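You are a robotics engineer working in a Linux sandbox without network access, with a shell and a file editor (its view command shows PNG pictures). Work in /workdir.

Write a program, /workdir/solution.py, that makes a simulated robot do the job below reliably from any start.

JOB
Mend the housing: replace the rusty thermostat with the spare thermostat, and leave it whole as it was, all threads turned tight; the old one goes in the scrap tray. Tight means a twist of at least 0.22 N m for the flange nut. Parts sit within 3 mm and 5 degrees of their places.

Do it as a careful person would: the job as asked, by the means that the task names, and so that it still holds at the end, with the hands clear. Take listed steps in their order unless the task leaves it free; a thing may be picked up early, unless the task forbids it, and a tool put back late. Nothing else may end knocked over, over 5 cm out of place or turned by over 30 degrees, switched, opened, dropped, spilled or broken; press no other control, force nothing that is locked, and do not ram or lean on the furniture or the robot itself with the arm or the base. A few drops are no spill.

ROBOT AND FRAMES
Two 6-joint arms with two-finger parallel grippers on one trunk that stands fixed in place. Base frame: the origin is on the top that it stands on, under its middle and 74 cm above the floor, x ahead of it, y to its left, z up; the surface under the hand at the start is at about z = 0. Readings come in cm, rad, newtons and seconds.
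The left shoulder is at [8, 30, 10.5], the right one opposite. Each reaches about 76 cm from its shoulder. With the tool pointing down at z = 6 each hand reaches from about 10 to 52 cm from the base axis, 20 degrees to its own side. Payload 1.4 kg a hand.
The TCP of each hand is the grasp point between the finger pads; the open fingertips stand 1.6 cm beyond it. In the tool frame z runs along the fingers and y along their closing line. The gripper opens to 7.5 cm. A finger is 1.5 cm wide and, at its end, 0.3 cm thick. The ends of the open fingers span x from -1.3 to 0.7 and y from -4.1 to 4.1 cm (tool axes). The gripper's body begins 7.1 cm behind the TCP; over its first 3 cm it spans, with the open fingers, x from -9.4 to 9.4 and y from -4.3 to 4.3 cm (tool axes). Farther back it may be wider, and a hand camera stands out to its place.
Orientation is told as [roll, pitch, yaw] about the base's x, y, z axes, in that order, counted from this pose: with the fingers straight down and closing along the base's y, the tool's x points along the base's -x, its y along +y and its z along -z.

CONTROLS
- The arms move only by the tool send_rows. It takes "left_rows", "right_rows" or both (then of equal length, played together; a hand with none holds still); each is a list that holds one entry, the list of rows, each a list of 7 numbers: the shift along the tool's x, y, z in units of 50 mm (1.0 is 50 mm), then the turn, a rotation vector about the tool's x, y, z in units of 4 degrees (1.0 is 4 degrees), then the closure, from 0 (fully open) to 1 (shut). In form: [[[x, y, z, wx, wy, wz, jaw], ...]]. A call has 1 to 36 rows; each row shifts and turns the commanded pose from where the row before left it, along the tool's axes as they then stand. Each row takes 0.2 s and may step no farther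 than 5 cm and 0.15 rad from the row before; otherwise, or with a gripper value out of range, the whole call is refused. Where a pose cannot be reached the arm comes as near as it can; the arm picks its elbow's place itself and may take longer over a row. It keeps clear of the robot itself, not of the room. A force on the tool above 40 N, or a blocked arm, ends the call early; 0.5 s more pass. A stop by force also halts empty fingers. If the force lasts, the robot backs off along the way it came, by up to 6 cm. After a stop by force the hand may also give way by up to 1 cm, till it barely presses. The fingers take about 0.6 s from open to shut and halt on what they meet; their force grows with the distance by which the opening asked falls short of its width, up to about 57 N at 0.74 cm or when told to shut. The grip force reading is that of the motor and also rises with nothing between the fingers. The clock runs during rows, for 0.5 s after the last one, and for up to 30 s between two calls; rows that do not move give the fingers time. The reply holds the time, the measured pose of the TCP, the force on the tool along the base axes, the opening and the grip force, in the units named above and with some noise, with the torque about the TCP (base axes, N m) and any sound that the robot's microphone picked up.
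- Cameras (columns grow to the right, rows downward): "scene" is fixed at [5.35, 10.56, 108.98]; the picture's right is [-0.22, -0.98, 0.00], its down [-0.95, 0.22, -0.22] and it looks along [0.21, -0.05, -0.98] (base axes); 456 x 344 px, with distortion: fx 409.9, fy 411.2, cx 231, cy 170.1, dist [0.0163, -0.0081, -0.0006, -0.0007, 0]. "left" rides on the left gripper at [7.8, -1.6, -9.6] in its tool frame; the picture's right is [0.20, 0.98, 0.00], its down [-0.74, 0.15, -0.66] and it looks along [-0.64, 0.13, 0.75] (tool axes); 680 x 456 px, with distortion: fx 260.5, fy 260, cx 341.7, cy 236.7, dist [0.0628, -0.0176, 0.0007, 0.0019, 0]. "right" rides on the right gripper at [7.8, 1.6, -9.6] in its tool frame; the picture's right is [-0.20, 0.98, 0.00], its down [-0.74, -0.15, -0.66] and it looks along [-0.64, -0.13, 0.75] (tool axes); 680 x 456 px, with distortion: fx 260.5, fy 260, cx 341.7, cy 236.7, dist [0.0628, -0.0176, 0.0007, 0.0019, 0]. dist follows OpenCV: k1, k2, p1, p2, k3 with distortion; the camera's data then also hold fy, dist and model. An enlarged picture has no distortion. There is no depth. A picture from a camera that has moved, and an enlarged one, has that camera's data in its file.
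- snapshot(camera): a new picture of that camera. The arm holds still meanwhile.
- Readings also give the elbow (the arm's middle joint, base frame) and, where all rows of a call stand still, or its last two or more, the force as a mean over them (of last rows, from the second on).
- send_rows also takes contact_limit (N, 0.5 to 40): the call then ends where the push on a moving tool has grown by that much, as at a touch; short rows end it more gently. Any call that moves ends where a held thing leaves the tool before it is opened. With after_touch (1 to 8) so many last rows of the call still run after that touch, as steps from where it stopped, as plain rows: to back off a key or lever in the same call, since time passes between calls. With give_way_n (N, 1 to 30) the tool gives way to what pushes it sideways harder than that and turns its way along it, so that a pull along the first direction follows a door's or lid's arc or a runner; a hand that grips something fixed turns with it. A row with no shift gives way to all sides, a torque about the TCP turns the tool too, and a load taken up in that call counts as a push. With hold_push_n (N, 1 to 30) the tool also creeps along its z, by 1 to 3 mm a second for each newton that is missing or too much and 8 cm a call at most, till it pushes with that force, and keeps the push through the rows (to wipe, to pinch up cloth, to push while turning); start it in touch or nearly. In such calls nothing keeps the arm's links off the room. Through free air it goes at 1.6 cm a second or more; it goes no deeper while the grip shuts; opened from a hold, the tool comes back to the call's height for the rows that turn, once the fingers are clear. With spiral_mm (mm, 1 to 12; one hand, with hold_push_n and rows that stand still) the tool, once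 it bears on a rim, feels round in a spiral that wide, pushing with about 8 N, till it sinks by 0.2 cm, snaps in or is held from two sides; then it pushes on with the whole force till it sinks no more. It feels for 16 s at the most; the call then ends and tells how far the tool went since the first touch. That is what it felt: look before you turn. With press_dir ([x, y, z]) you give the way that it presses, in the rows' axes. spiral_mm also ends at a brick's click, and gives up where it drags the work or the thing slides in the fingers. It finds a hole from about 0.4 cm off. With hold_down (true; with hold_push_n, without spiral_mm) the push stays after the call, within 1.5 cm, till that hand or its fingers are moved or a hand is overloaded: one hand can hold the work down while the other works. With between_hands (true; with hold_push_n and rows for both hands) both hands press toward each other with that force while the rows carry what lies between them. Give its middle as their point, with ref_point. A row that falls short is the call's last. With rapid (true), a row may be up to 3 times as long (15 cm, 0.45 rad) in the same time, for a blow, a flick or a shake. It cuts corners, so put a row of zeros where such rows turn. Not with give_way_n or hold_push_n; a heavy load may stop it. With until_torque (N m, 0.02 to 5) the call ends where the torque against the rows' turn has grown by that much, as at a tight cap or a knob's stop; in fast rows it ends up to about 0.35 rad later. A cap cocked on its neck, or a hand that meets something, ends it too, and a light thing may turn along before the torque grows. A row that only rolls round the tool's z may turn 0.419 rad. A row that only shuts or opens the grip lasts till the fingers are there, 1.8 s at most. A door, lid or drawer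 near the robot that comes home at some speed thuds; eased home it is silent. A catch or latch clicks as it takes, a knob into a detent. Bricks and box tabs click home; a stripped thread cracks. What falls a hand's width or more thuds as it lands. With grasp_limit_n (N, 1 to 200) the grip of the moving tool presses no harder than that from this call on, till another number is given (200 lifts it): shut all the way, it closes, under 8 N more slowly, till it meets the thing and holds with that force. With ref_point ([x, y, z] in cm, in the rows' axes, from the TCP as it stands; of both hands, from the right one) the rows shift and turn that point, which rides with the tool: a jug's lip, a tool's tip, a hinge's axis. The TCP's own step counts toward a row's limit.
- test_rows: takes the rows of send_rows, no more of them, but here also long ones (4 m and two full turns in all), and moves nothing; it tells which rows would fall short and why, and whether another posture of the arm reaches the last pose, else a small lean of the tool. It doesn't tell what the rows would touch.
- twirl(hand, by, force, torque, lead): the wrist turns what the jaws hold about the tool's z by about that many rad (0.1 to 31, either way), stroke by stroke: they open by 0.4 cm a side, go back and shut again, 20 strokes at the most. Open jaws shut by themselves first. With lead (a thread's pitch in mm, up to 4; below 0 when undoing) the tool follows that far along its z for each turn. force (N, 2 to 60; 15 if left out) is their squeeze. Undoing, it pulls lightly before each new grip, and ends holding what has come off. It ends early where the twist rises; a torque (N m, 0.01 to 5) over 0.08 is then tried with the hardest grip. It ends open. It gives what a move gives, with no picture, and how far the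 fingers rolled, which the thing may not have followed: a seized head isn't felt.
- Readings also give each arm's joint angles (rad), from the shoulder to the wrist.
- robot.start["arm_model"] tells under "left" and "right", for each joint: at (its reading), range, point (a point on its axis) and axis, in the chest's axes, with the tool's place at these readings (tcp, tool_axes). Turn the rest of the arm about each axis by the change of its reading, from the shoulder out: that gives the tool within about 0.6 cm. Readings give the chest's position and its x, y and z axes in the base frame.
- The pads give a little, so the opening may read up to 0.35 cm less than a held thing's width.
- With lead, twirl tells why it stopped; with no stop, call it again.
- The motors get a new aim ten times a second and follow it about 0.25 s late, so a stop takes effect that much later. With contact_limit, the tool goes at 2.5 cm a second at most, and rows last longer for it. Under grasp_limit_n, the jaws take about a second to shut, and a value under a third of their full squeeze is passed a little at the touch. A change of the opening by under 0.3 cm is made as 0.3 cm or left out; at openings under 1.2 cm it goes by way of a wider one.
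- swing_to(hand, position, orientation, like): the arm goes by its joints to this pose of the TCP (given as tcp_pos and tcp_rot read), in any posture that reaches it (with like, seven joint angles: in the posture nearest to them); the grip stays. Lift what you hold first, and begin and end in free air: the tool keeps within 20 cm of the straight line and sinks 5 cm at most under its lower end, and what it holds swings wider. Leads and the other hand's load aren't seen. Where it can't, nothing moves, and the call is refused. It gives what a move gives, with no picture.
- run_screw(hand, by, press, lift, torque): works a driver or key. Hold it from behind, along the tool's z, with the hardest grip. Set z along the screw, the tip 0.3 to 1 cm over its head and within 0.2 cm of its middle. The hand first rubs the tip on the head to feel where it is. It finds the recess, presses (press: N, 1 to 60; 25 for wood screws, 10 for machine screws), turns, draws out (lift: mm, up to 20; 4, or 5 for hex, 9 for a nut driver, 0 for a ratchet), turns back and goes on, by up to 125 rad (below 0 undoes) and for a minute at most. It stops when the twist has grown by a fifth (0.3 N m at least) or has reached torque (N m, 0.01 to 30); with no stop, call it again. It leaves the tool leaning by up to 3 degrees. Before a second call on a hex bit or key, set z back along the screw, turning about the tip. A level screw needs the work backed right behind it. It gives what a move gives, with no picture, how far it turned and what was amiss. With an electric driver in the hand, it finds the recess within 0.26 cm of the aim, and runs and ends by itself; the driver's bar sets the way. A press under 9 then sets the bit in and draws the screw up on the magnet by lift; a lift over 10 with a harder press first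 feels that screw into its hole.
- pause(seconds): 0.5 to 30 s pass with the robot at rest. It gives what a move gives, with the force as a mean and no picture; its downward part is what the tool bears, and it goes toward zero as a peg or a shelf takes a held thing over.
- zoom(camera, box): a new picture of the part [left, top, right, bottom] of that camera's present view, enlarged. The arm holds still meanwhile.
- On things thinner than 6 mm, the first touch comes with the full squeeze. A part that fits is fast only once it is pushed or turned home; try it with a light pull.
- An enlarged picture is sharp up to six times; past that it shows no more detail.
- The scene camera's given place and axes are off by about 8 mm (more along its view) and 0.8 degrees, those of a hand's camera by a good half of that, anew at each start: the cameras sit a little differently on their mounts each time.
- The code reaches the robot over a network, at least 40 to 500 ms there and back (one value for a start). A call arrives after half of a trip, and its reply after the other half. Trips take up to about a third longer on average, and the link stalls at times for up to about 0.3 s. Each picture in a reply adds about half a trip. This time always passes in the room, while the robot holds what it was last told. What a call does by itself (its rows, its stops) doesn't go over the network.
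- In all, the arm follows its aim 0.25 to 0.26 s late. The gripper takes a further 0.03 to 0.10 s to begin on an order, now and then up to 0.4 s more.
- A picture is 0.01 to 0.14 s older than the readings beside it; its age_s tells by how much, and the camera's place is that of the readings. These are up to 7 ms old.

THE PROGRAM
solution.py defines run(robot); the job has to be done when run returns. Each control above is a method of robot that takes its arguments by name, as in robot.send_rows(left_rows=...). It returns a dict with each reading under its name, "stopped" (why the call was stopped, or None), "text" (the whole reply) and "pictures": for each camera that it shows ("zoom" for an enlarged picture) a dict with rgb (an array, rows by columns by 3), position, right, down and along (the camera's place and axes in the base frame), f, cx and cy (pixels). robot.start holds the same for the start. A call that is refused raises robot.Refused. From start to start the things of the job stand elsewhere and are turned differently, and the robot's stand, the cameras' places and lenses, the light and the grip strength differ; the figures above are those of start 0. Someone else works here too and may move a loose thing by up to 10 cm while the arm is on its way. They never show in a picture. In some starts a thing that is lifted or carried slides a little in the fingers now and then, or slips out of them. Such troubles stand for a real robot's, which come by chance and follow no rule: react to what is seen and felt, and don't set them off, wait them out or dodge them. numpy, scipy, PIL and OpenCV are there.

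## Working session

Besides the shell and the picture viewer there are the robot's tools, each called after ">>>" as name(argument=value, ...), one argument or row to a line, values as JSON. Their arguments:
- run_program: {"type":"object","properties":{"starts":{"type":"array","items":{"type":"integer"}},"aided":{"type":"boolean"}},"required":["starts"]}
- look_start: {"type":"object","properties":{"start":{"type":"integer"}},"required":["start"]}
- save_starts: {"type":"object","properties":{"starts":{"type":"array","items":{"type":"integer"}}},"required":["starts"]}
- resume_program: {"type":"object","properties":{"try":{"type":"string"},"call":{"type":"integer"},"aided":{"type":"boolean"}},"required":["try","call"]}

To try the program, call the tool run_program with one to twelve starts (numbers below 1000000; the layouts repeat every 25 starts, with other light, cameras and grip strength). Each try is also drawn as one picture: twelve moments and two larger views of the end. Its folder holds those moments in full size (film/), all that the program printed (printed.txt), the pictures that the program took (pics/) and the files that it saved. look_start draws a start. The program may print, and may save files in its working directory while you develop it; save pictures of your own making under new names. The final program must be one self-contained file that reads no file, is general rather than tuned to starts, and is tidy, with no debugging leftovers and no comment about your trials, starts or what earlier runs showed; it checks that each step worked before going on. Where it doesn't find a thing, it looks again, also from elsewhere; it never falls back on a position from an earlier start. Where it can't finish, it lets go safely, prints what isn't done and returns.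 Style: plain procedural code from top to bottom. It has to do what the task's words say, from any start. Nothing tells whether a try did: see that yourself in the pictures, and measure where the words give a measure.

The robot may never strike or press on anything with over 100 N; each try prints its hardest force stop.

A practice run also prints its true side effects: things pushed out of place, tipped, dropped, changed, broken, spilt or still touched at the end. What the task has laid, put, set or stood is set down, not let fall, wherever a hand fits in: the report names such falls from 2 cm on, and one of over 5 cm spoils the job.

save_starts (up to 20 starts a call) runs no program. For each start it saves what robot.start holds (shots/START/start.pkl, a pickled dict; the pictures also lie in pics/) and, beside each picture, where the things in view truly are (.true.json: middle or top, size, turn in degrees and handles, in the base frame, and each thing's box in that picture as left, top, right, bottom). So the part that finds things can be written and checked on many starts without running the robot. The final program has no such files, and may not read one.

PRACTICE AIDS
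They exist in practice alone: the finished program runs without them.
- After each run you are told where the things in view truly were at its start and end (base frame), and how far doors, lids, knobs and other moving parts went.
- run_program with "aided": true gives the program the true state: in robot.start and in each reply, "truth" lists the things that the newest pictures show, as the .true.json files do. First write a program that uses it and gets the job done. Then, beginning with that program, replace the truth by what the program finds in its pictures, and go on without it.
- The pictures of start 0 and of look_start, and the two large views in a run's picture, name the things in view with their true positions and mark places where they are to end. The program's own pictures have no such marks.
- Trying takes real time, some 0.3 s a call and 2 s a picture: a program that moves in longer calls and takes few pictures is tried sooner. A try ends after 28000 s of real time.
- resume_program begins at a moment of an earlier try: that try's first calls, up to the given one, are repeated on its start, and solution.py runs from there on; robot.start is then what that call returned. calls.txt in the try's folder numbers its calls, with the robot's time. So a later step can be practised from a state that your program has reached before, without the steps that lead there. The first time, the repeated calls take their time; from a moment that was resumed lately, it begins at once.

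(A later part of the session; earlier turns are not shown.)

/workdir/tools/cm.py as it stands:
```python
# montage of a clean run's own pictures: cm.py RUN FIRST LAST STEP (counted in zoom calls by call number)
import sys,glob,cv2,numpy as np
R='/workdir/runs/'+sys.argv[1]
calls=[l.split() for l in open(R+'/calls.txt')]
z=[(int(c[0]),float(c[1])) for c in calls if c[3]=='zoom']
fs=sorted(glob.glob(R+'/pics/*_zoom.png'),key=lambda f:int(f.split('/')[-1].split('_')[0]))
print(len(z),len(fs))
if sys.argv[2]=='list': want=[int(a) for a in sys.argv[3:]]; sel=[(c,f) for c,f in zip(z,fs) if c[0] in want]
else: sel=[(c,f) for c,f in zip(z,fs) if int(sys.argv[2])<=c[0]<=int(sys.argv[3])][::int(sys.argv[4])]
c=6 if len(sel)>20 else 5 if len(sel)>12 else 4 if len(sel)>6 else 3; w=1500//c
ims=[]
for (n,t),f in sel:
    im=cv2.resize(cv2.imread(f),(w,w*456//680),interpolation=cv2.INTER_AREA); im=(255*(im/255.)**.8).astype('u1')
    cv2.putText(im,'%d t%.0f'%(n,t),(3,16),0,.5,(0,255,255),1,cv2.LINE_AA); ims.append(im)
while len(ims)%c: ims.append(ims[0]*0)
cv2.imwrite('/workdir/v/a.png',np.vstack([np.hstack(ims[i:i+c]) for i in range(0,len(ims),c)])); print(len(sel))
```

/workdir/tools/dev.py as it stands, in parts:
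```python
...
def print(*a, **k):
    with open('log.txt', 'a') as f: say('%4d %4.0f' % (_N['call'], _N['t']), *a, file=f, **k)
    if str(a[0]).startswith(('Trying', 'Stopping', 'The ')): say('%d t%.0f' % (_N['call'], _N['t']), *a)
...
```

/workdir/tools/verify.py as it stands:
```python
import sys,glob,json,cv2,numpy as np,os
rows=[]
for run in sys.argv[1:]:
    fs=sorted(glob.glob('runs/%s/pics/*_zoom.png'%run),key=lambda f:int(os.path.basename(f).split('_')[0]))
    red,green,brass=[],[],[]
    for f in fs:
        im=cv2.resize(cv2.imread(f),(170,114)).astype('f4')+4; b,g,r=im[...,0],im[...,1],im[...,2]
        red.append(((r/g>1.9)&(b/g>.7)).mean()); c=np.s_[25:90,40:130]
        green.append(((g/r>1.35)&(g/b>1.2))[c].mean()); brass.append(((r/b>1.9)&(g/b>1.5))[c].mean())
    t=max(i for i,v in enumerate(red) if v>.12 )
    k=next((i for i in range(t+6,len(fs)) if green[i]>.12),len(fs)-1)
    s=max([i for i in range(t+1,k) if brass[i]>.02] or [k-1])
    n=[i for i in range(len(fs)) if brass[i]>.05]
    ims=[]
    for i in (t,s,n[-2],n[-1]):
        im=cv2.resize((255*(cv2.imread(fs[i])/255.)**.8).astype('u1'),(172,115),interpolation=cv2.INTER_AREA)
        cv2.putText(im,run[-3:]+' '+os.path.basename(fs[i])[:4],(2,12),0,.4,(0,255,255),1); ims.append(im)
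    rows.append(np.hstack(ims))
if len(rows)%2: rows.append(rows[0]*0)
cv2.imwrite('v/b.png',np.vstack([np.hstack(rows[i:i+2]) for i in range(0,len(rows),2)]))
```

```bash
cd /workdir && cat > /tmp/w/pat.py <<'E'
import sys
c=[l.split() for l in open('/workdir/runs/%s/calls.txt'%sys.argv[1])]
a,b=int(sys.argv[2]),int(sys.argv[3]); out=''
for p,q in zip(c,c[1:]):
    n=int(q[0])
    if a<=n<=b:
        k={'send_rows':'r','swing_to':'s','zoom':'z','pause':'p'}[q[3]]
        if n%20==0: out+='\n%d: '%n
        out+=k+('%.1f '%(float(q[1])-float(p[1])) if k=='r' else ' ')
print(out)
E
python3 /tmp/w/pat.py 050_start173 640 1097; python3 /tmp/w/pat.py 050_start177 660 1248; cat x9.py | head -40
```

```text
640: z r4.2 s z z r1.2 s z z r2.0 z z r1.3 z z r1.4 r3.9 r2.9 s r2.9 
660: r2.7 s r2.5 r3.0 s r2.7 r1.6 r0.9 r2.9 s r3.5 r2.6 s r3.4 r3.1 s r1.0 r1.1 r1.0 r1.1 
680: r1.0 r1.1 r1.0 r1.0 r1.1 r1.0 r1.1 r1.0 r1.1 r1.0 r1.1 r1.0 r1.1 r1.0 r1.1 r1.1 r1.0 r1.1 r1.0 r1.1 
700: r1.2 r1.0 r1.0 r1.1 r1.0 r1.1 r1.0 r1.1 r1.0 r1.1 r1.1 r1.0 r1.0 r1.1 r1.0 r1.0 r1.1 r1.0 r1.1 r1.2 
720: s z z r2.8 s r3.5 r2.8 s r4.2 r2.9 s r3.7 r1.3 s z z r2.9 s r3.1 r2.6 
740: s r4.1 r2.8 s r3.0 r2.9 s r3.4 r2.9 s r3.1 r2.8 s r3.9 r1.0 s z z r2.8 s 
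760: r3.0 r2.9 s r3.4 r2.9 s r3.8 r2.9 s r3.5 r2.8 s r3.8 r2.9 s r2.6 r1.5 s z z 
780: r2.8 s r3.4 r2.9 s r3.5 r2.8 s r3.6 r2.9 s r3.9 r2.8 s r3.5 r2.7 s r2.6 r1.4 s 
800: z z r2.7 s r3.8 r2.7 s r3.2 r2.7 s r3.9 r2.9 s s r3.5 r3.0 s s r3.9 r2.8 
820: s r3.9 r1.0 s z z r2.8 s r9.4 r3.0 s r6.3 r1.0 r1.1 r1.1 r1.0 r1.1 r1.0 r1.2 r1.0 
840: p p p p p r1.1 p p p p p r1.1 p p p p p r1.0 p p 
860: p p p r1.1 p p p p p r1.4 r1.4 r0.9 r1.0 s z z r1.3 r5.9 s z 
880: z r2.2 z r1.6 z r1.2 r1.4 r1.2 z r4.4 s z z r1.1 s s s s z z 
900: r2.2 z z r1.3 z z r1.4 r3.9 r2.7 s r2.7 r2.4 s r2.7 r2.6 s r2.8 r1.7 r0.8 r2.7 
920: s r3.6 r2.6 s r3.4 r2.7 s r3.9 r2.6 s r4.4 r2.5 s r3.9 r2.6 s r2.6 r2.7 s z 
940: z r1.4 s r3.5 r2.7 s r3.9 r2.6 s r3.1 r2.4 s r3.5 r2.7 s r3.5 r2.9 s r3.0 r2.7 
960: s z z r1.4 s r3.1 r2.6 s r3.5 r2.6 s r3.9 r2.5 s r3.5 r2.6 s r3.4 r2.7 s 
980: r3.8 r2.5 s z z r1.4 s r3.5 r2.6 s r3.4 r3.1 s r3.1 r2.6 s r3.6 r2.6 s r3.5 
1000: r2.7 s r3.1 r2.6 s z z r1.4 s r3.5 r2.8 s r3.6 r2.7 s r3.5 r2.6 s r4.0 r2.7 
1020: s r6.7 r2.7 s r7.9 r2.7 s z z r1.3 s r9.9 r2.6 s r7.0 r1.1 r1.0 r1.1 p p 
1040: p p p r1.0 r1.1 r1.0 r1.0 r1.1 r1.1 p p p p p r1.0 p p p p p 
1060: r1.1 r1.0 p p p p p r1.1 p p p p p r1.0 p p p p p r1.0 
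1080: r1.4 r1.4 r1.9 s z z r1.1 r0.9 s z z r1.1 r6.0 s z z r5.8 r0.9 

660: s s z z r3.3 z z r3.3 z z r1.8 r1.7 z z r2.3 r1.3 r4.4 s s z 
680: z r2.6 s z z r1.9 s z z r1.5 r1.9 r1.5 s z r6.2 s z z r1.7 s 
700: z z r2.5 z z r1.7 z z r1.7 r4.2 r3.2 s r2.9 r2.9 s r2.9 r3.5 s r2.9 r1.9 
720: r1.1 r2.9 s r3.9 r3.3 s r3.5 r3.1 s r4.3 r3.1 s r3.7 r3.1 s r3.7 r2.9 s r1.6 r1.3 
740: r1.3 r1.2 r1.4 r1.2 r1.3 r1.3 r1.3 r1.3 r1.3 r1.3 r1.3 r1.5 r1.5 r1.3 r1.2 r1.3 r1.3 r1.3 r1.3 r1.2 
760: r1.3 r1.3 r1.3 r1.4 r1.3 r1.3 r1.3 r1.3 r1.3 r1.3 r1.3 r1.3 r1.3 r1.3 r1.2 r1.3 r1.5 r1.3 r1.3 r1.3 
780: r1.2 s z z r3.1 s r3.7 r3.1 s r3.3 r3.1 s r4.1 r3.2 s r3.3 r3.3 s r3.8 r3.1 
800: s r4.1 r1.3 s z z r3.5 s r3.7 r3.1 s r4.0 r2.9 s r4.2 r2.9 s r4.9 r3.1 s 
820: r3.9 r3.8 s r4.1 r1.5 s z z r3.4 s r3.6 r3.3 s r3.7 r3.1 s s s r3.4 r3.1 
840: s r4.1 r3.1 s r3.9 r3.1 s r3.4 r1.5 s z z r3.3 s r3.7 r3.1 s r3.3 r3.2 s 
860: r3.7 r2.9 s r4.1 r3.1 s r3.7 r3.1 s r7.7 r1.5 s z z r3.2 s r10.9 r2.9 s r7.8 
880: r1.3 r1.3 r1.4 p p p p p r1.2 r1.4 p p p p p r1.3 r1.3 p p p 
900: p p r1.3 p p p p p r1.3 p p p p p r1.3 p p p p p 
920: r1.3 p p p p p r1.3 p p p p p r1.3 p p p p p r1.2 r1.7 
940: r1.6 r1.3 s z z r1.5 r6.2 s z z r2.5 s z z r2.0 s z z r1.5 s 
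960: s r1.9 r1.5 z r3.9 s z z r1.6 s s s s z z r1.6 s z z r2.6 
980: z z r2.0 z z r1.7 r4.1 r2.9 s r3.1 r2.9 s r2.9 r2.7 s r3.2 r1.8 r1.1 r2.9 s 
1000: r3.3 r2.9 s r3.7 r2.9 s r4.1 r3.0 s r3.8 r2.9 s r4.1 r2.7 s r3.7 r2.9 s z z 
1020: r1.9 s r4.5 r3.1 s r3.8 r2.9 s r4.1 r2.7 s r3.9 r2.7 s r4.7 r2.9 s r3.5 r2.9 s 
1040: z z r1.8 s r3.4 r2.9 s r4.1 r2.9 s r3.7 r2.9 s r5.1 r2.9 s r3.3 r2.9 s r3.9 
1060: r3.1 s z z r1.7 s r4.1 r3.2 s r4.1 r2.9 s r3.5 r2.7 s r4.2 r2.9 s r3.3 r2.7 
1080: s r3.7 r2.9 s z z r1.7 s r4.1 r2.7 s r5.1 r2.9 s r3.7 r2.9 s r4.5 r2.9 s 
1100: r10.4 r2.9 s r7.0 r2.9 s z z r1.8 s r6.9 r3.0 s r8.5 r1.3 r1.3 r1.3 r1.3 r1.2 r1.3 
1120: r1.3 p p p p p r1.3 p p p p p r1.3 p p p p p r1.3 p 
1140: p p p p r1.3 p p p p p r1.3 p p p p p r1.4 p p p 
1160: p p r1.3 p p p p p r1.3 p p p p p r1.3 p p p p p 
1180: r1.3 p p p p p r3.4 s z z r1.9 s r1.8 r1.3 r1.3 p p p p p 
1200: r1.2 p p p p p r1.3 p p p p p r1.3 p p p p p r1.3 p 
1220: p p p p r1.3 p p p p p r1.3 r1.7 r1.6 r1.4 s z z r1.6 r1.1 s 
1240: z z r1.5 r6.6 s z z r6.8 r1.1 

def run(robot):
    restore(robot, sorted(__import__('glob').glob('/workdir/runs/043_start166/s0*.pkl'))[-1])
    hand = hands['right']; r = take_in(robot.pause(seconds=.5)); link['working'] = 'right'
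    for h in hands.values(): h['aim'] = h['read']; h['jaw'] = 1 - h['width'] / 7.5
    target = tool_pose((14.5, -16, 14), 39, 26, 39)
    path = route(hand, aloft(hand, target, 0), 16, False)
    for k in range(0, len(path), 5):
        follow(hand, path[k:k + 5])
        t = [t for cam in ('scene', 'right') for t in robot.snapshot(camera=cam).get('truth', []) if 'spare' in t['name']]
        say(hand['pose'][:3, 3], 'tips %.1f' % fingertips(hand['pose']), t[:1] and (t[0]['centre'], t[0]['tilt']))
```

```bash
cd /workdir && python3 tools/cm.py 050_start184 610 830 3 && cp v/a.png v/c.png && python3 tools/cm.py 050_start176 490 570 2 && cat > solution.py <<'E'
def run(robot):
    print({k: v for k, v in robot.start.items() if k in ('t', 'stopped', 'right_contact_force', 'right_torque', 'right_tcp_pos', 'right_width')})
E
```

```text
331 331
30
237 237
15
```

View /workdir/v/c.png

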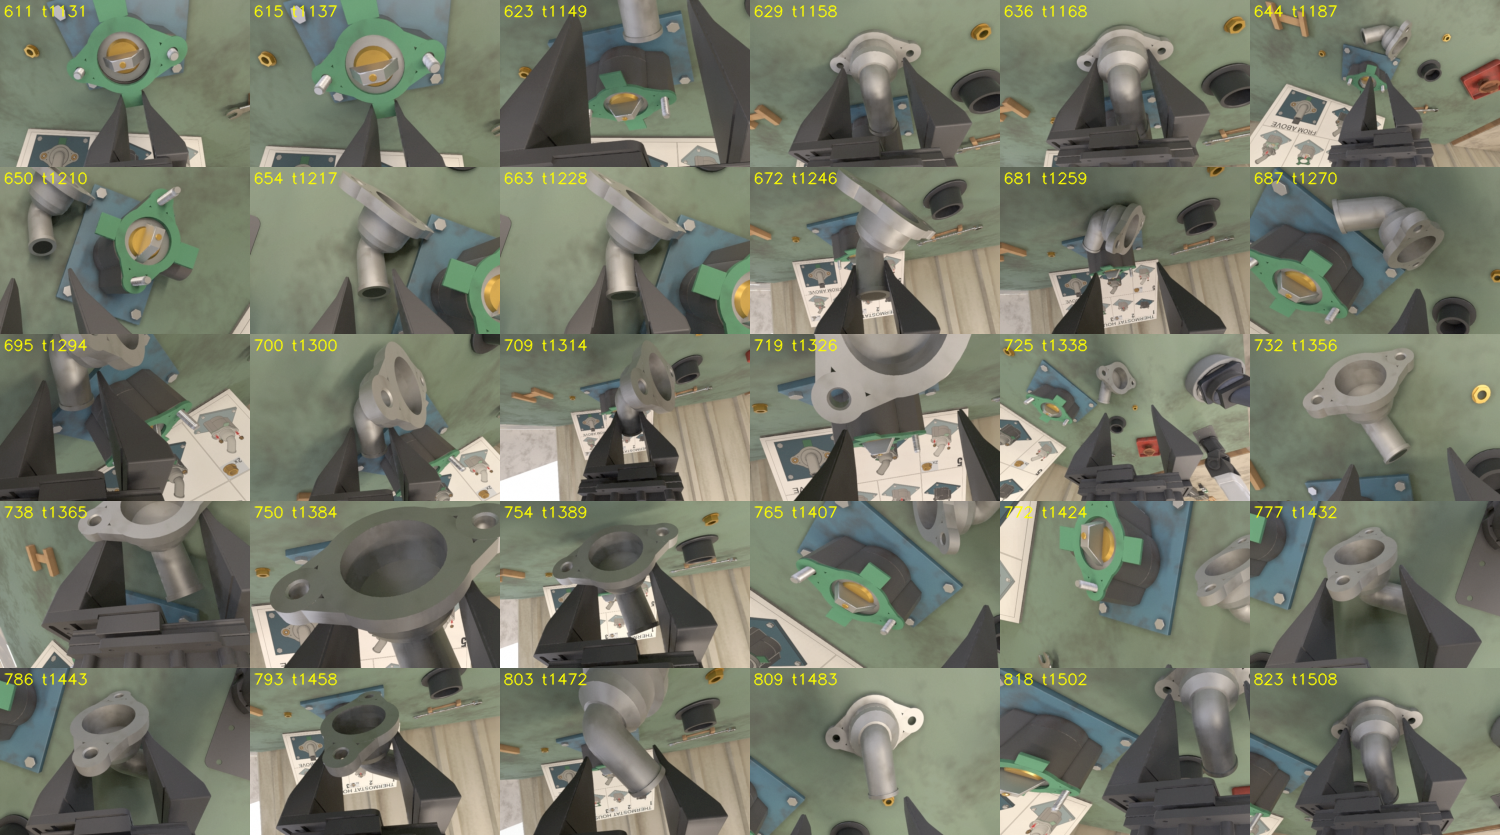

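View /workdir/v/a.png

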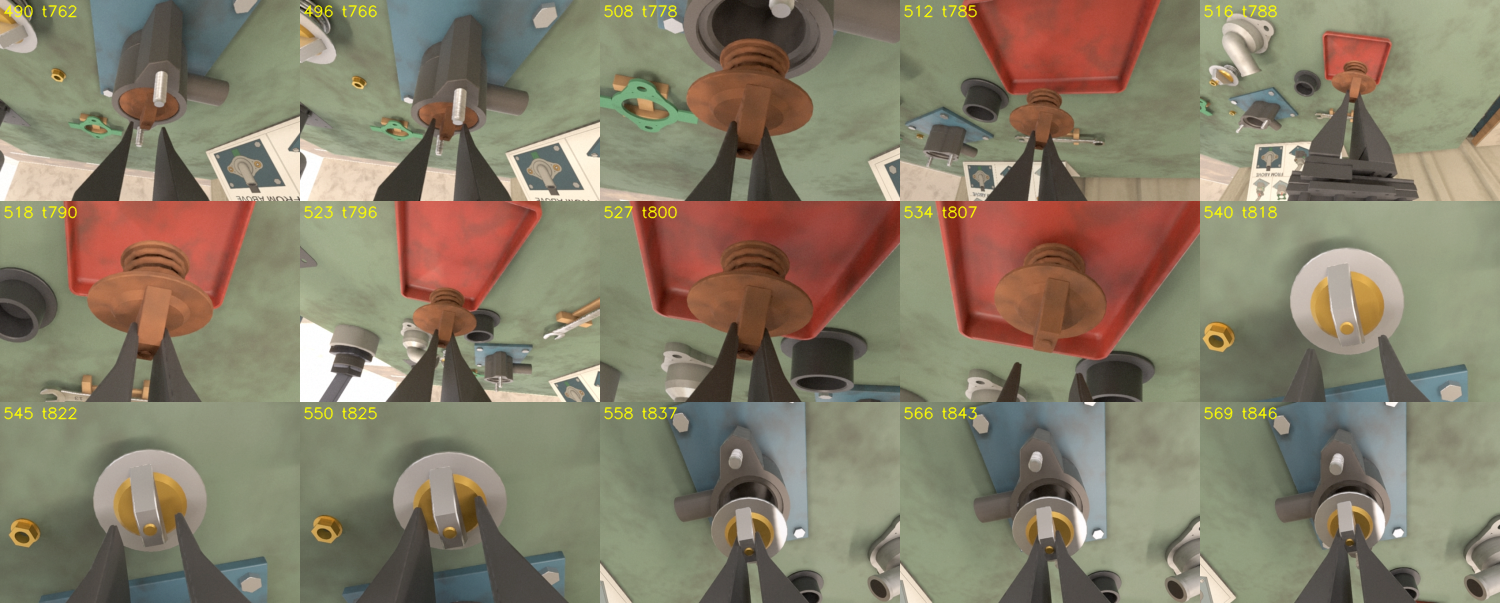

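>>> resume_program(
  try="050_start173",
  call=675,
)

```text
start 173: the program ran to its end; ended at 1004 s after 0 calls; force stops 0; side effects: none; picture: runs/051_start173/film.png
truly, at the start (base frame, cm): spare thermostat middle [13.6, -10.5, 2.5], turned 31.0 degrees; green gasket middle [29.0, -11.0, 6.8], turned -90.0 degrees; outlet elbow middle [30.1, -11.0, 10.9], turned -90.0 degrees; flange nut middle [29.0, -6.7, 8.2], turned -90.0 degrees; flange nut middle [29.0, -15.3, 8.2], turned -90.0 degrees; scrap top [21.3, 22.2, 0.4], turned -115.0 degrees; bench spanner middle [41.7, 14.1, 1.4], turned -95.0 degrees; spanner rest middle [41.7, 14.1, 0.6], turned -95.0 degrees; leaflet middle [56.5, -19.2, 13.3], turned -101.0 degrees; gasket rest middle [21.0, -31.0, 0.6], turned -90.0 degrees; scrap tray middle [21.3, 22.2, 1.1], turned -115.0 degrees; thermostat holder middle [24.0, 7.0, 1.7], turned -90.0 degrees
truly, at the end (base frame, cm): green gasket middle [29.0, -11.0, 6.8], turned -90.0 degrees; outlet elbow middle [30.1, -10.9, 10.9], turned -90.0 degrees; flange nut middle [29.0, -6.7, 8.8], turned 30.0 degrees; rusty thermostat middle [21.5, 22.4, 2.9], turned -75.0 degrees; scrap top [21.3, 22.2, 0.4], turned -115.0 degrees; thermostat holder middle [24.0, 7.0, 1.7], turned -90.0 degrees; scrap tray middle [21.3, 22.2, 1.1], turned -115.0 degrees; bench spanner middle [41.7, 14.1, 1.4], turned -95.0 degrees; spanner rest middle [41.7, 14.1, 0.6], turned -95.0 degrees; gasket rest middle [21.0, -31.0, 0.6], turned -90.0 degrees; leaflet middle [56.5, -19.2, 13.3], turned -101.0 degrees
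{'stopped': None, 't': 1004.1, 'right_tcp_pos': [28.53, -6.29, 10.19], 'right_contact_force': [0.7, -1.1, -0.5], 'right_torque': [0.01, 0.02, 0.01], 'right_width': 1.99}
```

>>> resume_program(
  try="050_start177",
  call=738,
)

```text
start 177: the program ran to its end; ended at 1274 s after 0 calls; force stops 1, the hardest at 40 N; side effects: th nut is still touched; picture: runs/052_start177/film.png
truly, at the start (base frame, cm): spare thermostat middle [31.8, -0.8, 2.5], turned -5.0 degrees; green gasket middle [34.0, -11.0, 6.8], turned -90.0 degrees; outlet elbow middle [35.1, -11.0, 10.9], turned -90.0 degrees; flange nut middle [34.0, -6.7, 8.2], turned -90.0 degrees; flange nut middle [34.0, -15.3, 8.2], turned -90.0 degrees; scrap tray middle [27.9, 21.6, 1.1], turned -123.0 degrees; gasket rest middle [26.0, -31.0, 0.6], turned -90.0 degrees; spanner rest middle [40.9, 14.2, 0.6], turned -78.0 degrees; bench spanner middle [40.9, 14.2, 1.4], turned -78.0 degrees; leaflet middle [62.0, -18.9, 13.3], turned -79.0 degrees; thermostat holder middle [29.0, 7.0, 1.7], turned -90.0 degrees
truly, at the end (base frame, cm): green gasket middle [34.0, -11.0, 6.8], turned -90.0 degrees; outlet elbow middle [35.1, -11.1, 10.9], turned -90.0 degrees; flange nut middle [34.0, -6.7, 8.7], turned -151.0 degrees; flange nut middle [32.7, -23.9, 0.4], turned -24.0 degrees; thermostat holder middle [29.0, 7.0, 1.7], turned -90.0 degrees; scrap tray middle [27.9, 21.6, 1.1], turned -123.0 degrees; bench spanner middle [40.9, 14.2, 1.4], turned -78.0 degrees; spanner rest middle [40.9, 14.2, 0.6], turned -78.0 degrees; gasket rest middle [26.0, -31.0, 0.6], turned -90.0 degrees; leaflet middle [62.0, -18.9, 13.3], turned -79.0 degrees
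{'stopped': 'stopped in row 3 (right hand): the force on the tool passed its limit at 40 N (the readings are from after the stop); the commanded pose is now the measured one', 't': 1274.0, 'right_tcp_pos': [34.3, -6.73, 10.36], 'right_contact_force': [-0.1, -0.6, -0.7], 'right_torque': [-0.03, -0.01, -0.04], 'right_width': 1.2}
```

```bash
cd /workdir && cp keep/v050.py solution.py && md5sum solution.py
```

```text
bada39abf8e323d3676f25fe7886be29  solution.py
```

```bash
cd /workdir && md5sum solution.py keep/v050.py && cat > solution.py <<'E'
def run(robot):
    print({k: v for k, v in robot.start.items() if k in ('t', 'stopped', 'right_contact_force', 'right_torque', 'right_tcp_pos', 'right_width')})
E
```

```text
bada39abf8e323d3676f25fe7886be29  solution.py
bada39abf8e323d3676f25fe7886be29  keep/v050.py
```

>>> resume_program(
  try="050_start173",
  call=676,
)

```text
start 173: the program ran to its end; ended at 1005 s after 0 calls; force stops 1, the hardest at 40 N; side effects: th nut is still touched; picture: runs/053_start173/film.png
truly, at the start (base frame, cm): spare thermostat middle [13.6, -10.5, 2.5], turned 31.0 degrees; green gasket middle [29.0, -11.0, 6.8], turned -90.0 degrees; outlet elbow middle [30.1, -11.0, 10.9], turned -90.0 degrees; flange nut middle [29.0, -6.7, 8.2], turned -90.0 degrees; flange nut middle [29.0, -15.3, 8.2], turned -90.0 degrees; scrap top [21.3, 22.2, 0.4], turned -115.0 degrees; bench spanner middle [41.7, 14.1, 1.4], turned -95.0 degrees; spanner rest middle [41.7, 14.1, 0.6], turned -95.0 degrees; leaflet middle [56.5, -19.2, 13.3], turned -101.0 degrees; gasket rest middle [21.0, -31.0, 0.6], turned -90.0 degrees; scrap tray middle [21.3, 22.2, 1.1], turned -115.0 degrees; thermostat holder middle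 [24.0, 7.0, 1.7], turned -90.0 degrees
truly, at the end (base frame, cm): green gasket middle [29.0, -11.0, 6.8], turned -90.0 degrees; outlet elbow middle [30.1, -10.9, 10.9], turned -90.0 degrees; flange nut middle [29.0, -6.7, 8.8], turned 30.0 degrees; rusty thermostat middle [21.5, 22.4, 2.9], turned -75.0 degrees; scrap top [21.3, 22.2, 0.4], turned -115.0 degrees; thermostat holder middle [24.0, 7.0, 1.7], turned -90.0 degrees; scrap tray middle [21.3, 22.2, 1.1], turned -115.0 degrees; bench spanner middle [41.7, 14.1, 1.4], turned -95.0 degrees; spanner rest middle [41.7, 14.1, 0.6], turned -95.0 degrees; gasket rest middle [21.0, -31.0, 0.6], turned -90.0 degrees; leaflet middle [56.5, -19.2, 13.3], turned -101.0 degrees
{'stopped': 'stopped in row 1 (right hand): the force on the tool passed its limit at 40 N (the readings are from after the stop); the commanded pose is now the measured one', 't': 1005.1, 'right_tcp_pos': [28.5, -6.25, 10.28], 'right_contact_force': [0.6, -1.2, 1.1], 'right_torque': [-0.03, 0.03, 0.03], 'right_width': 1.19}
```

```bash
cd /workdir && cp keep/v050.py solution.py && md5sum solution.py
```

```text
bada39abf8e323d3676f25fe7886be29  solution.py
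```

>>> run_program(
  starts=[185,186,187,188,189,190,191,192,193,194,195,197],
)

```text
start 185: the program ran to its end; ended at 1714 s after 1082 calls; force stops 0; side effects: none; picture: runs/054_start185/film.png
truly, at the start (base frame, cm): spare thermostat middle [35.4, -9.7, 2.5], turned -110.0 degrees; green gasket middle [34.0, -21.0, 6.8], turned -90.0 degrees; outlet elbow middle [35.1, -21.0, 10.9], turned -90.0 degrees; flange nut middle [34.0, -16.7, 8.2], turned -90.0 degrees; flange nut middle [34.0, -25.3, 8.2], turned -90.0 degrees; scrap top [14.7, 7.0, 0.4], turned -57.0 degrees; leaflet middle [55.0, -29.1, 13.3], turned -86.0 degrees; gasket rest middle [26.0, -41.0, 0.6], turned -90.0 degrees; spanner rest middle [44.4, 5.3, 0.6], turned -82.0 degrees; bench spanner middle [44.4, 5.3, 1.4], turned -82.0 degrees; thermostat holder middle [29.0, -3.0, 1.7], turned -90.0 degrees; scrap tray middle [14.7, 7.0, 1.1], turned -57.0 degrees
truly, at the end (base frame, cm): green gasket middle [34.1, -21.0, 6.8], turned -90.0 degrees; outlet elbow middle [35.1, -21.0, 10.9], turned -91.0 degrees; flange nut middle [34.0, -16.7, 8.2], turned 37.0 degrees; flange nut middle [34.0, -25.3, 8.2], turned -74.0 degrees; rusty thermostat middle [14.9, 6.9, 2.9], turned -116.0 degrees; scrap top [14.7, 7.0, 0.4], turned -57.0 degrees; gasket rest middle [26.0, -41.0, 0.6], turned -90.0 degrees; leaflet middle [55.0, -29.1, 13.3], turned -86.0 degrees; scrap tray middle [14.7, 7.0, 1.1], turned -57.0 degrees; thermostat holder middle [29.0, -3.0, 1.7], turned -90.0 degrees; spanner rest middle [44.4, 5.3, 0.6], turned -82.0 degrees; bench spanner middle [44.4, 5.3, 1.4], turned -82.0 degrees
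The thermostat is replaced and both nuts are tight.

start 186: the program ran to its end; ended at 1867 s after 1093 calls; force stops 0; side effects: none; picture: runs/054_start186/film.png
truly, at the start (base frame, cm): spare thermostat middle [18.6, -8.7, 2.5], turned -7.0 degrees; green gasket middle [34.0, -11.0, 6.8], turned -90.0 degrees; outlet elbow middle [35.1, -11.0, 10.9], turned -90.0 degrees; flange nut middle [34.0, -6.7, 8.2], turned -90.0 degrees; flange nut middle [34.0, -15.3, 8.2], turned -90.0 degrees; scrap top [29.4, 22.7, 0.4], turned -82.0 degrees; scrap tray middle [29.4, 22.7, 1.1], turned -82.0 degrees; bench spanner middle [47.8, 15.1, 1.4], turned -109.0 degrees; spanner rest middle [47.8, 15.1, 0.6], turned -109.0 degrees; thermostat holder middle [29.0, 7.0, 1.7], turned -90.0 degrees; leaflet middle [67.6, -21.1, 13.3], turned -90.0 degrees
truly, at the end (base frame, cm): green gasket middle [34.0, -11.1, 6.8], turned -90.0 degrees; outlet elbow middle [35.1, -11.0, 10.9], turned -91.0 degrees; flange nut middle [34.0, -6.7, 8.2], turned 41.0 degrees; flange nut middle [34.0, -15.3, 8.2], turned -59.0 degrees; rusty thermostat middle [30.3, 22.1, 2.9], turned -24.0 degrees; scrap top [29.4, 22.7, 0.4], turned -82.0 degrees; gasket rest middle [26.0, -31.0, 0.6], turned -90.0 degrees; scrap tray middle [29.4, 22.7, 1.1], turned -82.0 degrees; bench spanner middle [47.8, 15.1, 1.4], turned -109.0 degrees; spanner rest middle [47.8, 15.1, 0.6], turned -109.0 degrees; thermostat holder middle [29.0, 7.0, 1.7], turned -90.0 degrees; leaflet middle [67.6, -21.1, 13.3], turned -90.0 degrees
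The thermostat is replaced and both nuts are tight.

start 187: the program ran to its end; ended at 1688 s after 1128 calls; force stops 0; side effects: none; picture: runs/054_start187/film.png
truly, at the start (base frame, cm): spare thermostat middle [19.6, -6.7, 2.5], turned -113.0 degrees; green gasket middle [34.0, -11.0, 6.8], turned -90.0 degrees; outlet elbow middle [35.1, -11.0, 10.9], turned -90.0 degrees; flange nut middle [34.0, -6.7, 8.2], turned -90.0 degrees; flange nut middle [34.0, -15.3, 8.2], turned -90.0 degrees; scrap top [28.0, 20.3, 0.4], turned -106.0 degrees; gasket rest middle [26.0, -31.0, 0.6], turned -90.0 degrees; scrap tray middle [28.0, 20.3, 1.1], turned -106.0 degrees; spanner rest middle [42.4, 10.3, 0.6], turned -71.0 degrees; bench spanner middle [42.4, 10.3, 1.4], turned -71.0 degrees; thermostat holder middle [29.0, 7.0, 1.7], turned -90.0 degrees; leaflet middle [66.4, -4.7, 13.3], turned -82.0 degrees
truly, at the end (base frame, cm): green gasket middle [34.0, -11.1, 6.8], turned -90.0 degrees; outlet elbow middle [35.1, -11.0, 10.9], turned -91.0 degrees; flange nut middle [34.0, -6.7, 8.2], turned 39.0 degrees; flange nut middle [34.0, -15.3, 8.2], turned -53.0 degrees; rusty thermostat middle [28.9, 20.3, 2.9], turned -26.0 degrees; scrap top [28.0, 20.3, 0.4], turned -106.0 degrees; gasket rest middle [26.0, -31.0, 0.6], turned -90.0 degrees; scrap tray middle [28.0, 20.3, 1.1], turned -106.0 degrees; thermostat holder middle [29.0, 7.0, 1.7], turned -90.0 degrees; spanner rest middle [42.4, 10.3, 0.6], turned -71.0 degrees; bench spanner middle [42.4, 10.3, 1.4], turned -71.0 degrees
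The thermostat is replaced and both nuts are tight.

start 188: the program ran to its end; ended at 1686 s after 1093 calls; force stops 0; side effects: none; picture: runs/054_start188/film.png
truly, at the start (base frame, cm): spare thermostat middle [19.7, -20.1, 2.5], turned 65.0 degrees; green gasket middle [29.0, -16.0, 6.8], turned -90.0 degrees; outlet elbow middle [30.1, -16.0, 10.9], turned -90.0 degrees; flange nut middle [29.0, -11.7, 8.2], turned -90.0 degrees; flange nut middle [29.0, -20.3, 8.2], turned -90.0 degrees; scrap top [22.5, 21.0, 0.4], turned -120.0 degrees; spanner rest middle [35.6, 13.2, 0.6], turned -76.0 degrees; bench spanner middle [35.6, 13.2, 1.4], turned -76.0 degrees; scrap tray middle [22.5, 21.0, 1.1], turned -120.0 degrees; gasket rest middle [21.0, -36.0, 0.6], turned -90.0 degrees; leaflet middle [52.2, -4.4, 13.3], turned -85.0 degrees; thermostat holder middle [24.0, 2.0, 1.7], turned -90.0 degrees
truly, at the end (base frame, cm): green gasket middle [29.0, -16.1, 6.8], turned -90.0 degrees; outlet elbow middle [30.1, -16.0, 10.9], turned -90.0 degrees; flange nut middle [29.0, -11.7, 8.2], turned 98.0 degrees; flange nut middle [29.0, -20.3, 8.2], turned -61.0 degrees; rusty thermostat middle [22.9, 20.7, 2.9], turned -42.0 degrees; scrap top [22.5, 21.0, 0.4], turned -120.0 degrees; gasket rest middle [21.0, -36.0, 0.6], turned -90.0 degrees; scrap tray middle [22.5, 21.0, 1.1], turned -120.0 degrees; spanner rest middle [35.6, 13.2, 0.6], turned -76.0 degrees; bench spanner middle [35.6, 13.2, 1.4], turned -76.0 degrees; thermostat holder middle [24.0, 2.0, 1.7], turned -90.0 degrees; leaflet middle [52.2, -4.4, 13.3], turned -85.0 degrees
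The thermostat is replaced and both nuts are tight.

start 189: the program ran to its end; ended at 1837 s after 1104 calls; force stops 0; side effects: none; picture: runs/054_start189/film.png
truly, at the start (base frame, cm): spare thermostat middle [21.8, -2.7, 2.5], turned -167.0 degrees; green gasket middle [34.0, -11.0, 6.8], turned -90.0 degrees; outlet elbow middle [35.1, -11.0, 10.9], turned -90.0 degrees; flange nut middle [34.0, -6.7, 8.2], turned -90.0 degrees; flange nut middle [34.0, -15.3, 8.2], turned -90.0 degrees; scrap top [26.3, 21.0, 0.4], turned -108.0 degrees; gasket rest middle [26.0, -31.0, 0.6], turned -90.0 degrees; scrap tray middle [26.3, 21.0, 1.1], turned -108.0 degrees; leaflet middle [59.9, -24.7, 13.3], turned -101.0 degrees; bench spanner middle [47.0, 11.9, 1.4], turned -127.0 degrees; spanner rest middle [47.0, 11.9, 0.6], turned -127.0 degrees; thermostat holder middle [29.0, 7.0, 1.7], turned -90.0 degrees
truly, at the end (base frame, cm): green gasket middle [33.9, -11.0, 6.8], turned -90.0 degrees; outlet elbow middle [35.1, -11.0, 10.9], turned -91.0 degrees; flange nut middle [34.0, -6.7, 8.2], turned 39.0 degrees; rusty thermostat middle [27.2, 20.6, 2.9], turned -28.0 degrees; scrap top [26.3, 21.0, 0.4], turned -108.0 degrees; gasket rest middle [26.0, -31.0, 0.6], turned -90.0 degrees; scrap tray middle [26.3, 21.0, 1.1], turned -108.0 degrees; thermostat holder middle [29.0, 7.0, 1.7], turned -90.0 degrees; bench spanner middle [47.0, 11.9, 1.4], turned -127.0 degrees; spanner rest middle [47.0, 11.9, 0.6], turned -127.0 degrees; leaflet middle [59.9, -24.7, 13.3], turned -101.0 degrees
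The thermostat is replaced and both nuts are tight.

start 190: the program ran to its end; ended at 2283 s after 1224 calls; force stops 0; side effects: none; picture: runs/054_start190/film.png
truly, at the start (base frame, cm): spare thermostat middle [20.9, -5.8, 2.5], turned -22.0 degrees; green gasket middle [34.0, -1.0, 6.8], turned -90.0 degrees; outlet elbow middle [35.1, -1.0, 10.9], turned -90.0 degrees; flange nut middle [34.0, 3.3, 8.2], turned -90.0 degrees; flange nut middle [34.0, -5.3, 8.2], turned -90.0 degrees; scrap top [30.6, 37.4, 0.4], turned -110.0 degrees; bench spanner middle [44.5, 25.3, 1.4], turned -97.0 degrees; spanner rest middle [44.5, 25.3, 0.6], turned -97.0 degrees; scrap tray middle [30.6, 37.4, 1.1], turned -110.0 degrees; thermostat holder middle [29.0, 17.0, 1.7], turned -90.0 degrees; gasket rest middle [26.0, -21.0, 0.6], turned -90.0 degrees; leaflet middle [66.2, 5.7, 13.3], turned -94.0 degrees
truly, at the end (base frame, cm): green gasket middle [34.0, -1.0, 6.8], turned -90.0 degrees; outlet elbow middle [35.1, -1.0, 10.9], turned -91.0 degrees; flange nut middle [34.0, 3.3, 8.2], turned -12.0 degrees; flange nut middle [34.0, -5.3, 8.2], turned -41.0 degrees; rusty thermostat middle [30.9, 37.7, 2.9], turned 11.0 degrees; scrap top [30.6, 37.4, 0.4], turned -110.0 degrees; scrap tray middle [30.6, 37.4, 1.1], turned -110.0 degrees; gasket rest middle [26.0, -21.0, 0.6], turned -90.0 degrees; thermostat holder middle [29.0, 17.0, 1.7], turned -90.0 degrees; bench spanner middle [44.5, 25.3, 1.4], turned -97.0 degrees; spanner rest middle [44.5, 25.3, 0.6], turned -97.0 degrees
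Trying again: the gasket doesn't go into its place
The thermostat is replaced and both nuts are tight.

start 191: the program ran to its end; ended at 2833 s after 1725 calls; force stops 0; side effects: none; picture: runs/054_start191/film.png
truly, at the start (base frame, cm): spare thermostat middle [13.2, -15.8, 2.5], turned -141.0 degrees; green gasket middle [34.0, -21.0, 6.8], turned -90.0 degrees; outlet elbow middle [35.1, -21.0, 10.9], turned -90.0 degrees; flange nut middle [34.0, -16.7, 8.2], turned -90.0 degrees; flange nut middle [34.0, -25.3, 8.2], turned -90.0 degrees; scrap top [30.9, 16.7, 0.4], turned -99.0 degrees; leaflet middle [56.8, -30.0, 13.3], turned -103.0 degrees; scrap tray middle [30.9, 16.7, 1.1], turned -99.0 degrees; gasket rest middle [26.0, -41.0, 0.6], turned -90.0 degrees; spanner rest middle [43.5, 6.3, 0.6], turned -96.0 degrees; bench spanner middle [43.5, 6.3, 1.4], turned -96.0 degrees; thermostat holder middle [29.0, -3.0, 1.7], turned -90.0 degrees
truly, at the end (base frame, cm): green gasket middle [34.0, -20.9, 6.8], turned -90.0 degrees; outlet elbow middle [35.1, -21.1, 10.9], turned -91.0 degrees; flange nut middle [34.0, -16.7, 8.2], turned 39.0 degrees; flange nut middle [34.0, -25.3, 8.2], turned -72.0 degrees; rusty thermostat middle [31.2, 17.1, 2.9], turned -58.0 degrees; scrap top [31.1, 16.5, 0.4], turned -99.0 degrees; gasket rest middle [26.0, -41.0, 0.6], turned -90.0 degrees; leaflet middle [56.9, -30.1, 13.3], turned -104.0 degrees; scrap tray middle [31.1, 16.5, 1.1], turned -99.0 degrees; thermostat holder middle [29.0, -3.0, 1.7], turned -90.0 degrees; spanner rest middle [43.5, 6.3, 0.6], turned -96.0 degrees; bench spanner middle [43.5, 6.3, 1.4], turned -96.0 degrees
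Trying again: the right hand was stopped: stopped in row 5 (right hand): the held thing left the tool; the commanded pose is now the measured one
Trying again: the elbow didn't stay where it was put
Trying again: the left hand has no clear way
Trying again: the elbow didn't stay where it was put
Trying again: the elbow didn't stay where it was put
Trying again: the elbow didn't stay where it was put
Trying again: the left hand was stopped: stopped in row 4 (left hand): the held thing left the tool; the commanded pose is now the measured one
Trying again: the elbow didn't stay where it was put
Trying again: the fingers don't get round the elbow
Trying again: the fingers don't get round the elbow
Trying again: the fingers don't get round the elbow
Trying again: the fingers don't get round the elbow
Trying again: the right hand was stopped: stopped in row 9 (right hand): the held thing left the tool; the commanded pose is now the measured one
Trying again: the left hand has no clear way
Trying again: the right hand was stopped: stopped in row 3 (right hand): the held thing left the tool; the commanded pose is now the measured one
Trying again: the right hand was stopped: stopped in row 25 (right hand): the held thing left the tool; the commanded pose is now the measured one
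The thermostat is replaced and both nuts are tight.

start 192: the program ran to its end; ended at 1586 s after 1041 calls; force stops 0; side effects: none; picture: runs/054_start192/film.png
truly, at the start (base frame, cm): green gasket middle [34.0, -16.0, 6.8], turned -90.0 degrees; outlet elbow middle [35.1, -16.0, 10.9], turned -90.0 degrees; flange nut middle [34.0, -20.3, 8.2], turned -90.0 degrees; scrap top [15.4, 12.6, 0.4], turned -74.0 degrees; gasket rest middle [26.0, -36.0, 0.6], turned -90.0 degrees; leaflet middle [61.0, -24.3, 13.3], turned -97.0 degrees; spanner rest middle [44.7, 8.9, 0.6], turned -62.0 degrees; bench spanner middle [44.7, 8.9, 1.4], turned -62.0 degrees; thermostat holder middle [29.0, 2.0, 1.7], turned -90.0 degrees; scrap tray middle [15.4, 12.6, 1.1], turned -74.0 degrees
truly, at the end (base frame, cm): green gasket middle [34.0, -16.1, 6.8], turned -90.0 degrees; outlet elbow middle [35.1, -16.1, 10.9], turned -90.0 degrees; flange nut middle [34.0, -11.7, 8.2], turned -21.0 degrees; flange nut middle [34.0, -20.3, 8.2], turned -62.0 degrees; rusty thermostat middle [16.0, 12.6, 2.9], turned -155.0 degrees; scrap top [15.4, 12.6, 0.4], turned -74.0 degrees; gasket rest middle [26.0, -36.0, 0.6], turned -90.0 degrees; scrap tray middle [15.4, 12.6, 1.1], turned -74.0 degrees; leaflet middle [61.0, -24.3, 13.3], turned -97.0 degrees; spanner rest middle [44.7, 8.9, 0.6], turned -62.0 degrees; bench spanner middle [44.7, 8.9, 1.4], turned -62.0 degrees; thermostat holder middle [29.0, 2.0, 1.7], turned -90.0 degrees
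The thermostat is replaced and both nuts are tight.

start 193: the program ran to its end; ended at 2095 s after 1203 calls; force stops 0; side effects: none; picture: runs/054_start193/film.png
truly, at the start (base frame, cm): spare thermostat middle [17.8, 9.1, 2.5], turned 90.0 degrees; green gasket middle [34.0, -1.0, 6.8], turned -90.0 degrees; outlet elbow middle [35.1, -1.0, 10.9], turned -90.0 degrees; flange nut middle [34.0, 3.3, 8.2], turned -90.0 degrees; flange nut middle [34.0, -5.3, 8.2], turned -90.0 degrees; bench spanner middle [41.2, 21.3, 1.4], turned -88.0 degrees; spanner rest middle [41.2, 21.3, 0.6], turned -88.0 degrees; scrap tray middle [28.7, 36.5, 1.1], turned -57.0 degrees; thermostat holder middle [29.0, 17.0, 1.7], turned -90.0 degrees; gasket rest middle [26.0, -21.0, 0.6], turned -90.0 degrees; leaflet middle [59.8, -10.5, 13.3], turned -80.0 degrees
truly, at the end (base frame, cm): green gasket middle [34.0, -1.1, 6.8], turned -90.0 degrees; outlet elbow middle [35.1, -1.1, 10.9], turned -90.0 degrees; flange nut middle [34.0, 3.3, 8.2], turned -72.0 degrees; flange nut middle [34.0, -5.3, 8.2], turned -42.0 degrees; rusty thermostat middle [29.1, 36.4, 2.9], turned 3.0 degrees; scrap top [28.7, 36.5, 0.4], turned -57.0 degrees; scrap tray middle [28.7, 36.5, 1.1], turned -57.0 degrees; gasket rest middle [26.0, -21.0, 0.6], turned -90.0 degrees; thermostat holder middle [29.0, 17.0, 1.7], turned -90.0 degrees; bench spanner middle [41.2, 21.3, 1.4], turned -88.0 degrees; spanner rest middle [41.2, 21.3, 0.6], turned -88.0 degrees; leaflet middle [59.8, -10.5, 13.3], turned -80.0 degrees
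The thermostat is replaced and both nuts are tight.

start 194: the program ran to its end; ended at 1877 s after 1188 calls; force stops 0; side effects: none; picture: runs/054_start194/film.png
truly, at the start (base frame, cm): spare thermostat middle [19.3, 4.7, 2.5], turned 87.0 degrees; green gasket middle [34.0, -6.0, 6.8], turned -90.0 degrees; outlet elbow middle [35.1, -6.0, 10.9], turned -90.0 degrees; flange nut middle [34.0, -1.7, 8.2], turned -90.0 degrees; flange nut middle [34.0, -10.3, 8.2], turned -90.0 degrees; scrap top [31.0, 25.0, 0.4], turned -96.0 degrees; scrap tray middle [31.0, 25.0, 1.1], turned -96.0 degrees; bench spanner middle [43.1, 19.5, 1.4], turned -101.0 degrees; spanner rest middle [43.1, 19.5, 0.6], turned -101.0 degrees; gasket rest middle [26.0, -26.0, 0.6], turned -90.0 degrees; thermostat holder middle [29.0, 12.0, 1.7], turned -90.0 degrees; leaflet middle [62.8, -14.5, 13.3], turned -75.0 degrees
truly, at the end (base frame, cm): green gasket middle [34.1, -6.1, 6.8], turned -90.0 degrees; outlet elbow middle [35.1, -6.0, 10.9], turned -91.0 degrees; flange nut middle [34.0, -1.7, 8.2], turned 136.0 degrees; flange nut middle [34.0, -10.3, 8.2], turned -49.0 degrees; rusty thermostat middle [31.0, 24.9, 2.9], turned -17.0 degrees; scrap top [31.0, 25.0, 0.4], turned -96.0 degrees; scrap tray middle [31.0, 25.0, 1.1], turned -96.0 degrees; gasket rest middle [26.0, -26.0, 0.6], turned -90.0 degrees; bench spanner middle [43.1, 19.5, 1.4], turned -101.0 degrees; spanner rest middle [43.1, 19.5, 0.6], turned -101.0 degrees; thermostat holder middle [29.0, 12.0, 1.7], turned -90.0 degrees; leaflet middle [62.8, -14.5, 13.3], turned -75.0 degrees
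The thermostat is replaced and both nuts are tight.

start 195: the program ran to its end; ended at 1800 s after 1071 calls; force stops 0; side effects: none; picture: runs/054_start195/film.png
truly, at the start (base frame, cm): spare thermostat middle [20.6, -13.1, 2.5], turned 18.0 degrees; green gasket middle [34.0, -16.0, 6.8], turned -90.0 degrees; outlet elbow middle [35.1, -16.0, 10.9], turned -90.0 degrees; flange nut middle [34.0, -11.7, 8.2], turned -90.0 degrees; flange nut middle [34.0, -20.3, 8.2], turned -90.0 degrees; scrap top [15.1, 7.1, 0.4], turned -60.0 degrees; gasket rest middle [26.0, -36.0, 0.6], turned -90.0 degrees; spanner rest middle [41.0, 6.5, 0.6], turned -86.0 degrees; bench spanner middle [41.0, 6.5, 1.4], turned -86.0 degrees; thermostat holder middle [29.0, 2.0, 1.7], turned -90.0 degrees; leaflet middle [65.3, -5.0, 13.3], turned -75.0 degrees; scrap tray middle [15.1, 7.1, 1.1], turned -60.0 degrees
truly, at the end (base frame, cm): green gasket middle [34.0, -16.1, 6.8], turned -90.0 degrees; outlet elbow middle [35.1, -16.0, 10.9], turned -91.0 degrees; flange nut middle [34.0, -11.7, 8.2], turned 39.0 degrees; flange nut middle [34.0, -20.3, 8.2], turned -62.0 degrees; rusty thermostat middle [15.1, 7.4, 2.9], turned -99.0 degrees; scrap top [15.1, 7.1, 0.4], turned -60.0 degrees; gasket rest middle [26.0, -36.0, 0.6], turned -90.0 degrees; scrap tray middle [15.1, 7.1, 1.1], turned -60.0 degrees; spanner rest middle [41.0, 6.5, 0.6], turned -86.0 degrees; thermostat holder middle [29.0, 2.0, 1.7], turned -90.0 degrees; bench spanner middle [41.0, 6.5, 1.4], turned -86.0 degrees
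The thermostat is replaced and both nuts are tight.

start 197: the program ran to its end; ended at 2051 s after 1166 calls; force stops 0; side effects: none; picture: runs/054_start197/film.png
truly, at the start (base frame, cm): spare thermostat middle [22.3, -1.8, 2.5], turned -13.0 degrees; green gasket middle [34.0, -1.0, 6.8], turned -90.0 degrees; outlet elbow middle [35.1, -1.0, 10.9], turned -90.0 degrees; flange nut middle [34.0, 3.3, 8.2], turned -90.0 degrees; flange nut middle [34.0, -5.3, 8.2], turned -90.0 degrees; scrap top [31.1, 31.8, 0.4], turned -97.0 degrees; scrap tray middle [31.1, 31.8, 1.1], turned -97.0 degrees; bench spanner middle [43.6, 21.0, 1.4], turned -89.0 degrees; spanner rest middle [43.6, 21.0, 0.6], turned -89.0 degrees; thermostat holder middle [29.0, 17.0, 1.7], turned -90.0 degrees; gasket rest middle [26.0, -21.0, 0.6], turned -90.0 degrees; leaflet middle [59.7, 5.6, 13.3], turned -96.0 degrees
truly, at the end (base frame, cm): green gasket middle [34.0, -1.1, 6.8], turned -90.0 degrees; outlet elbow middle [35.1, -1.0, 10.9], turned -91.0 degrees; flange nut middle [34.0, 3.3, 8.2], turned -121.0 degrees; flange nut middle [34.0, -5.3, 8.2], turned -34.0 degrees; rusty thermostat middle [31.1, 31.9, 2.9], turned 4.0 degrees; scrap top [31.1, 31.8, 0.4], turned -97.0 degrees; scrap tray middle [31.1, 31.8, 1.1], turned -97.0 degrees; thermostat holder middle [29.0, 17.0, 1.7], turned -90.0 degrees; gasket rest middle [26.0, -21.0, 0.6], turned -90.0 degrees; bench spanner middle [43.6, 21.0, 1.4], turned -89.0 degrees; spanner rest middle [43.6, 21.0, 0.6], turned -89.0 degrees
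Trying again: the left nut isn't where it was
The thermostat is replaced and both nuts are tight.
```

```bash
cd /workdir && md5sum solution.py keep/v050.py runs/054_start191/solution.py runs/050_start173/solution.py && python3 tools/verify.py $(cd runs; ls -d 054_start*) && grep -c "left the tool" runs/05[04]_start*/printed.txt | grep -v ":0"
```

```text
bada39abf8e323d3676f25fe7886be29  solution.py
bada39abf8e323d3676f25fe7886be29  keep/v050.py
bada39abf8e323d3676f25fe7886be29  runs/054_start191/solution.py
bada39abf8e323d3676f25fe7886be29  runs/050_start173/solution.py
runs/050_start184/printed.txt:3
runs/054_start191/printed.txt:5
```

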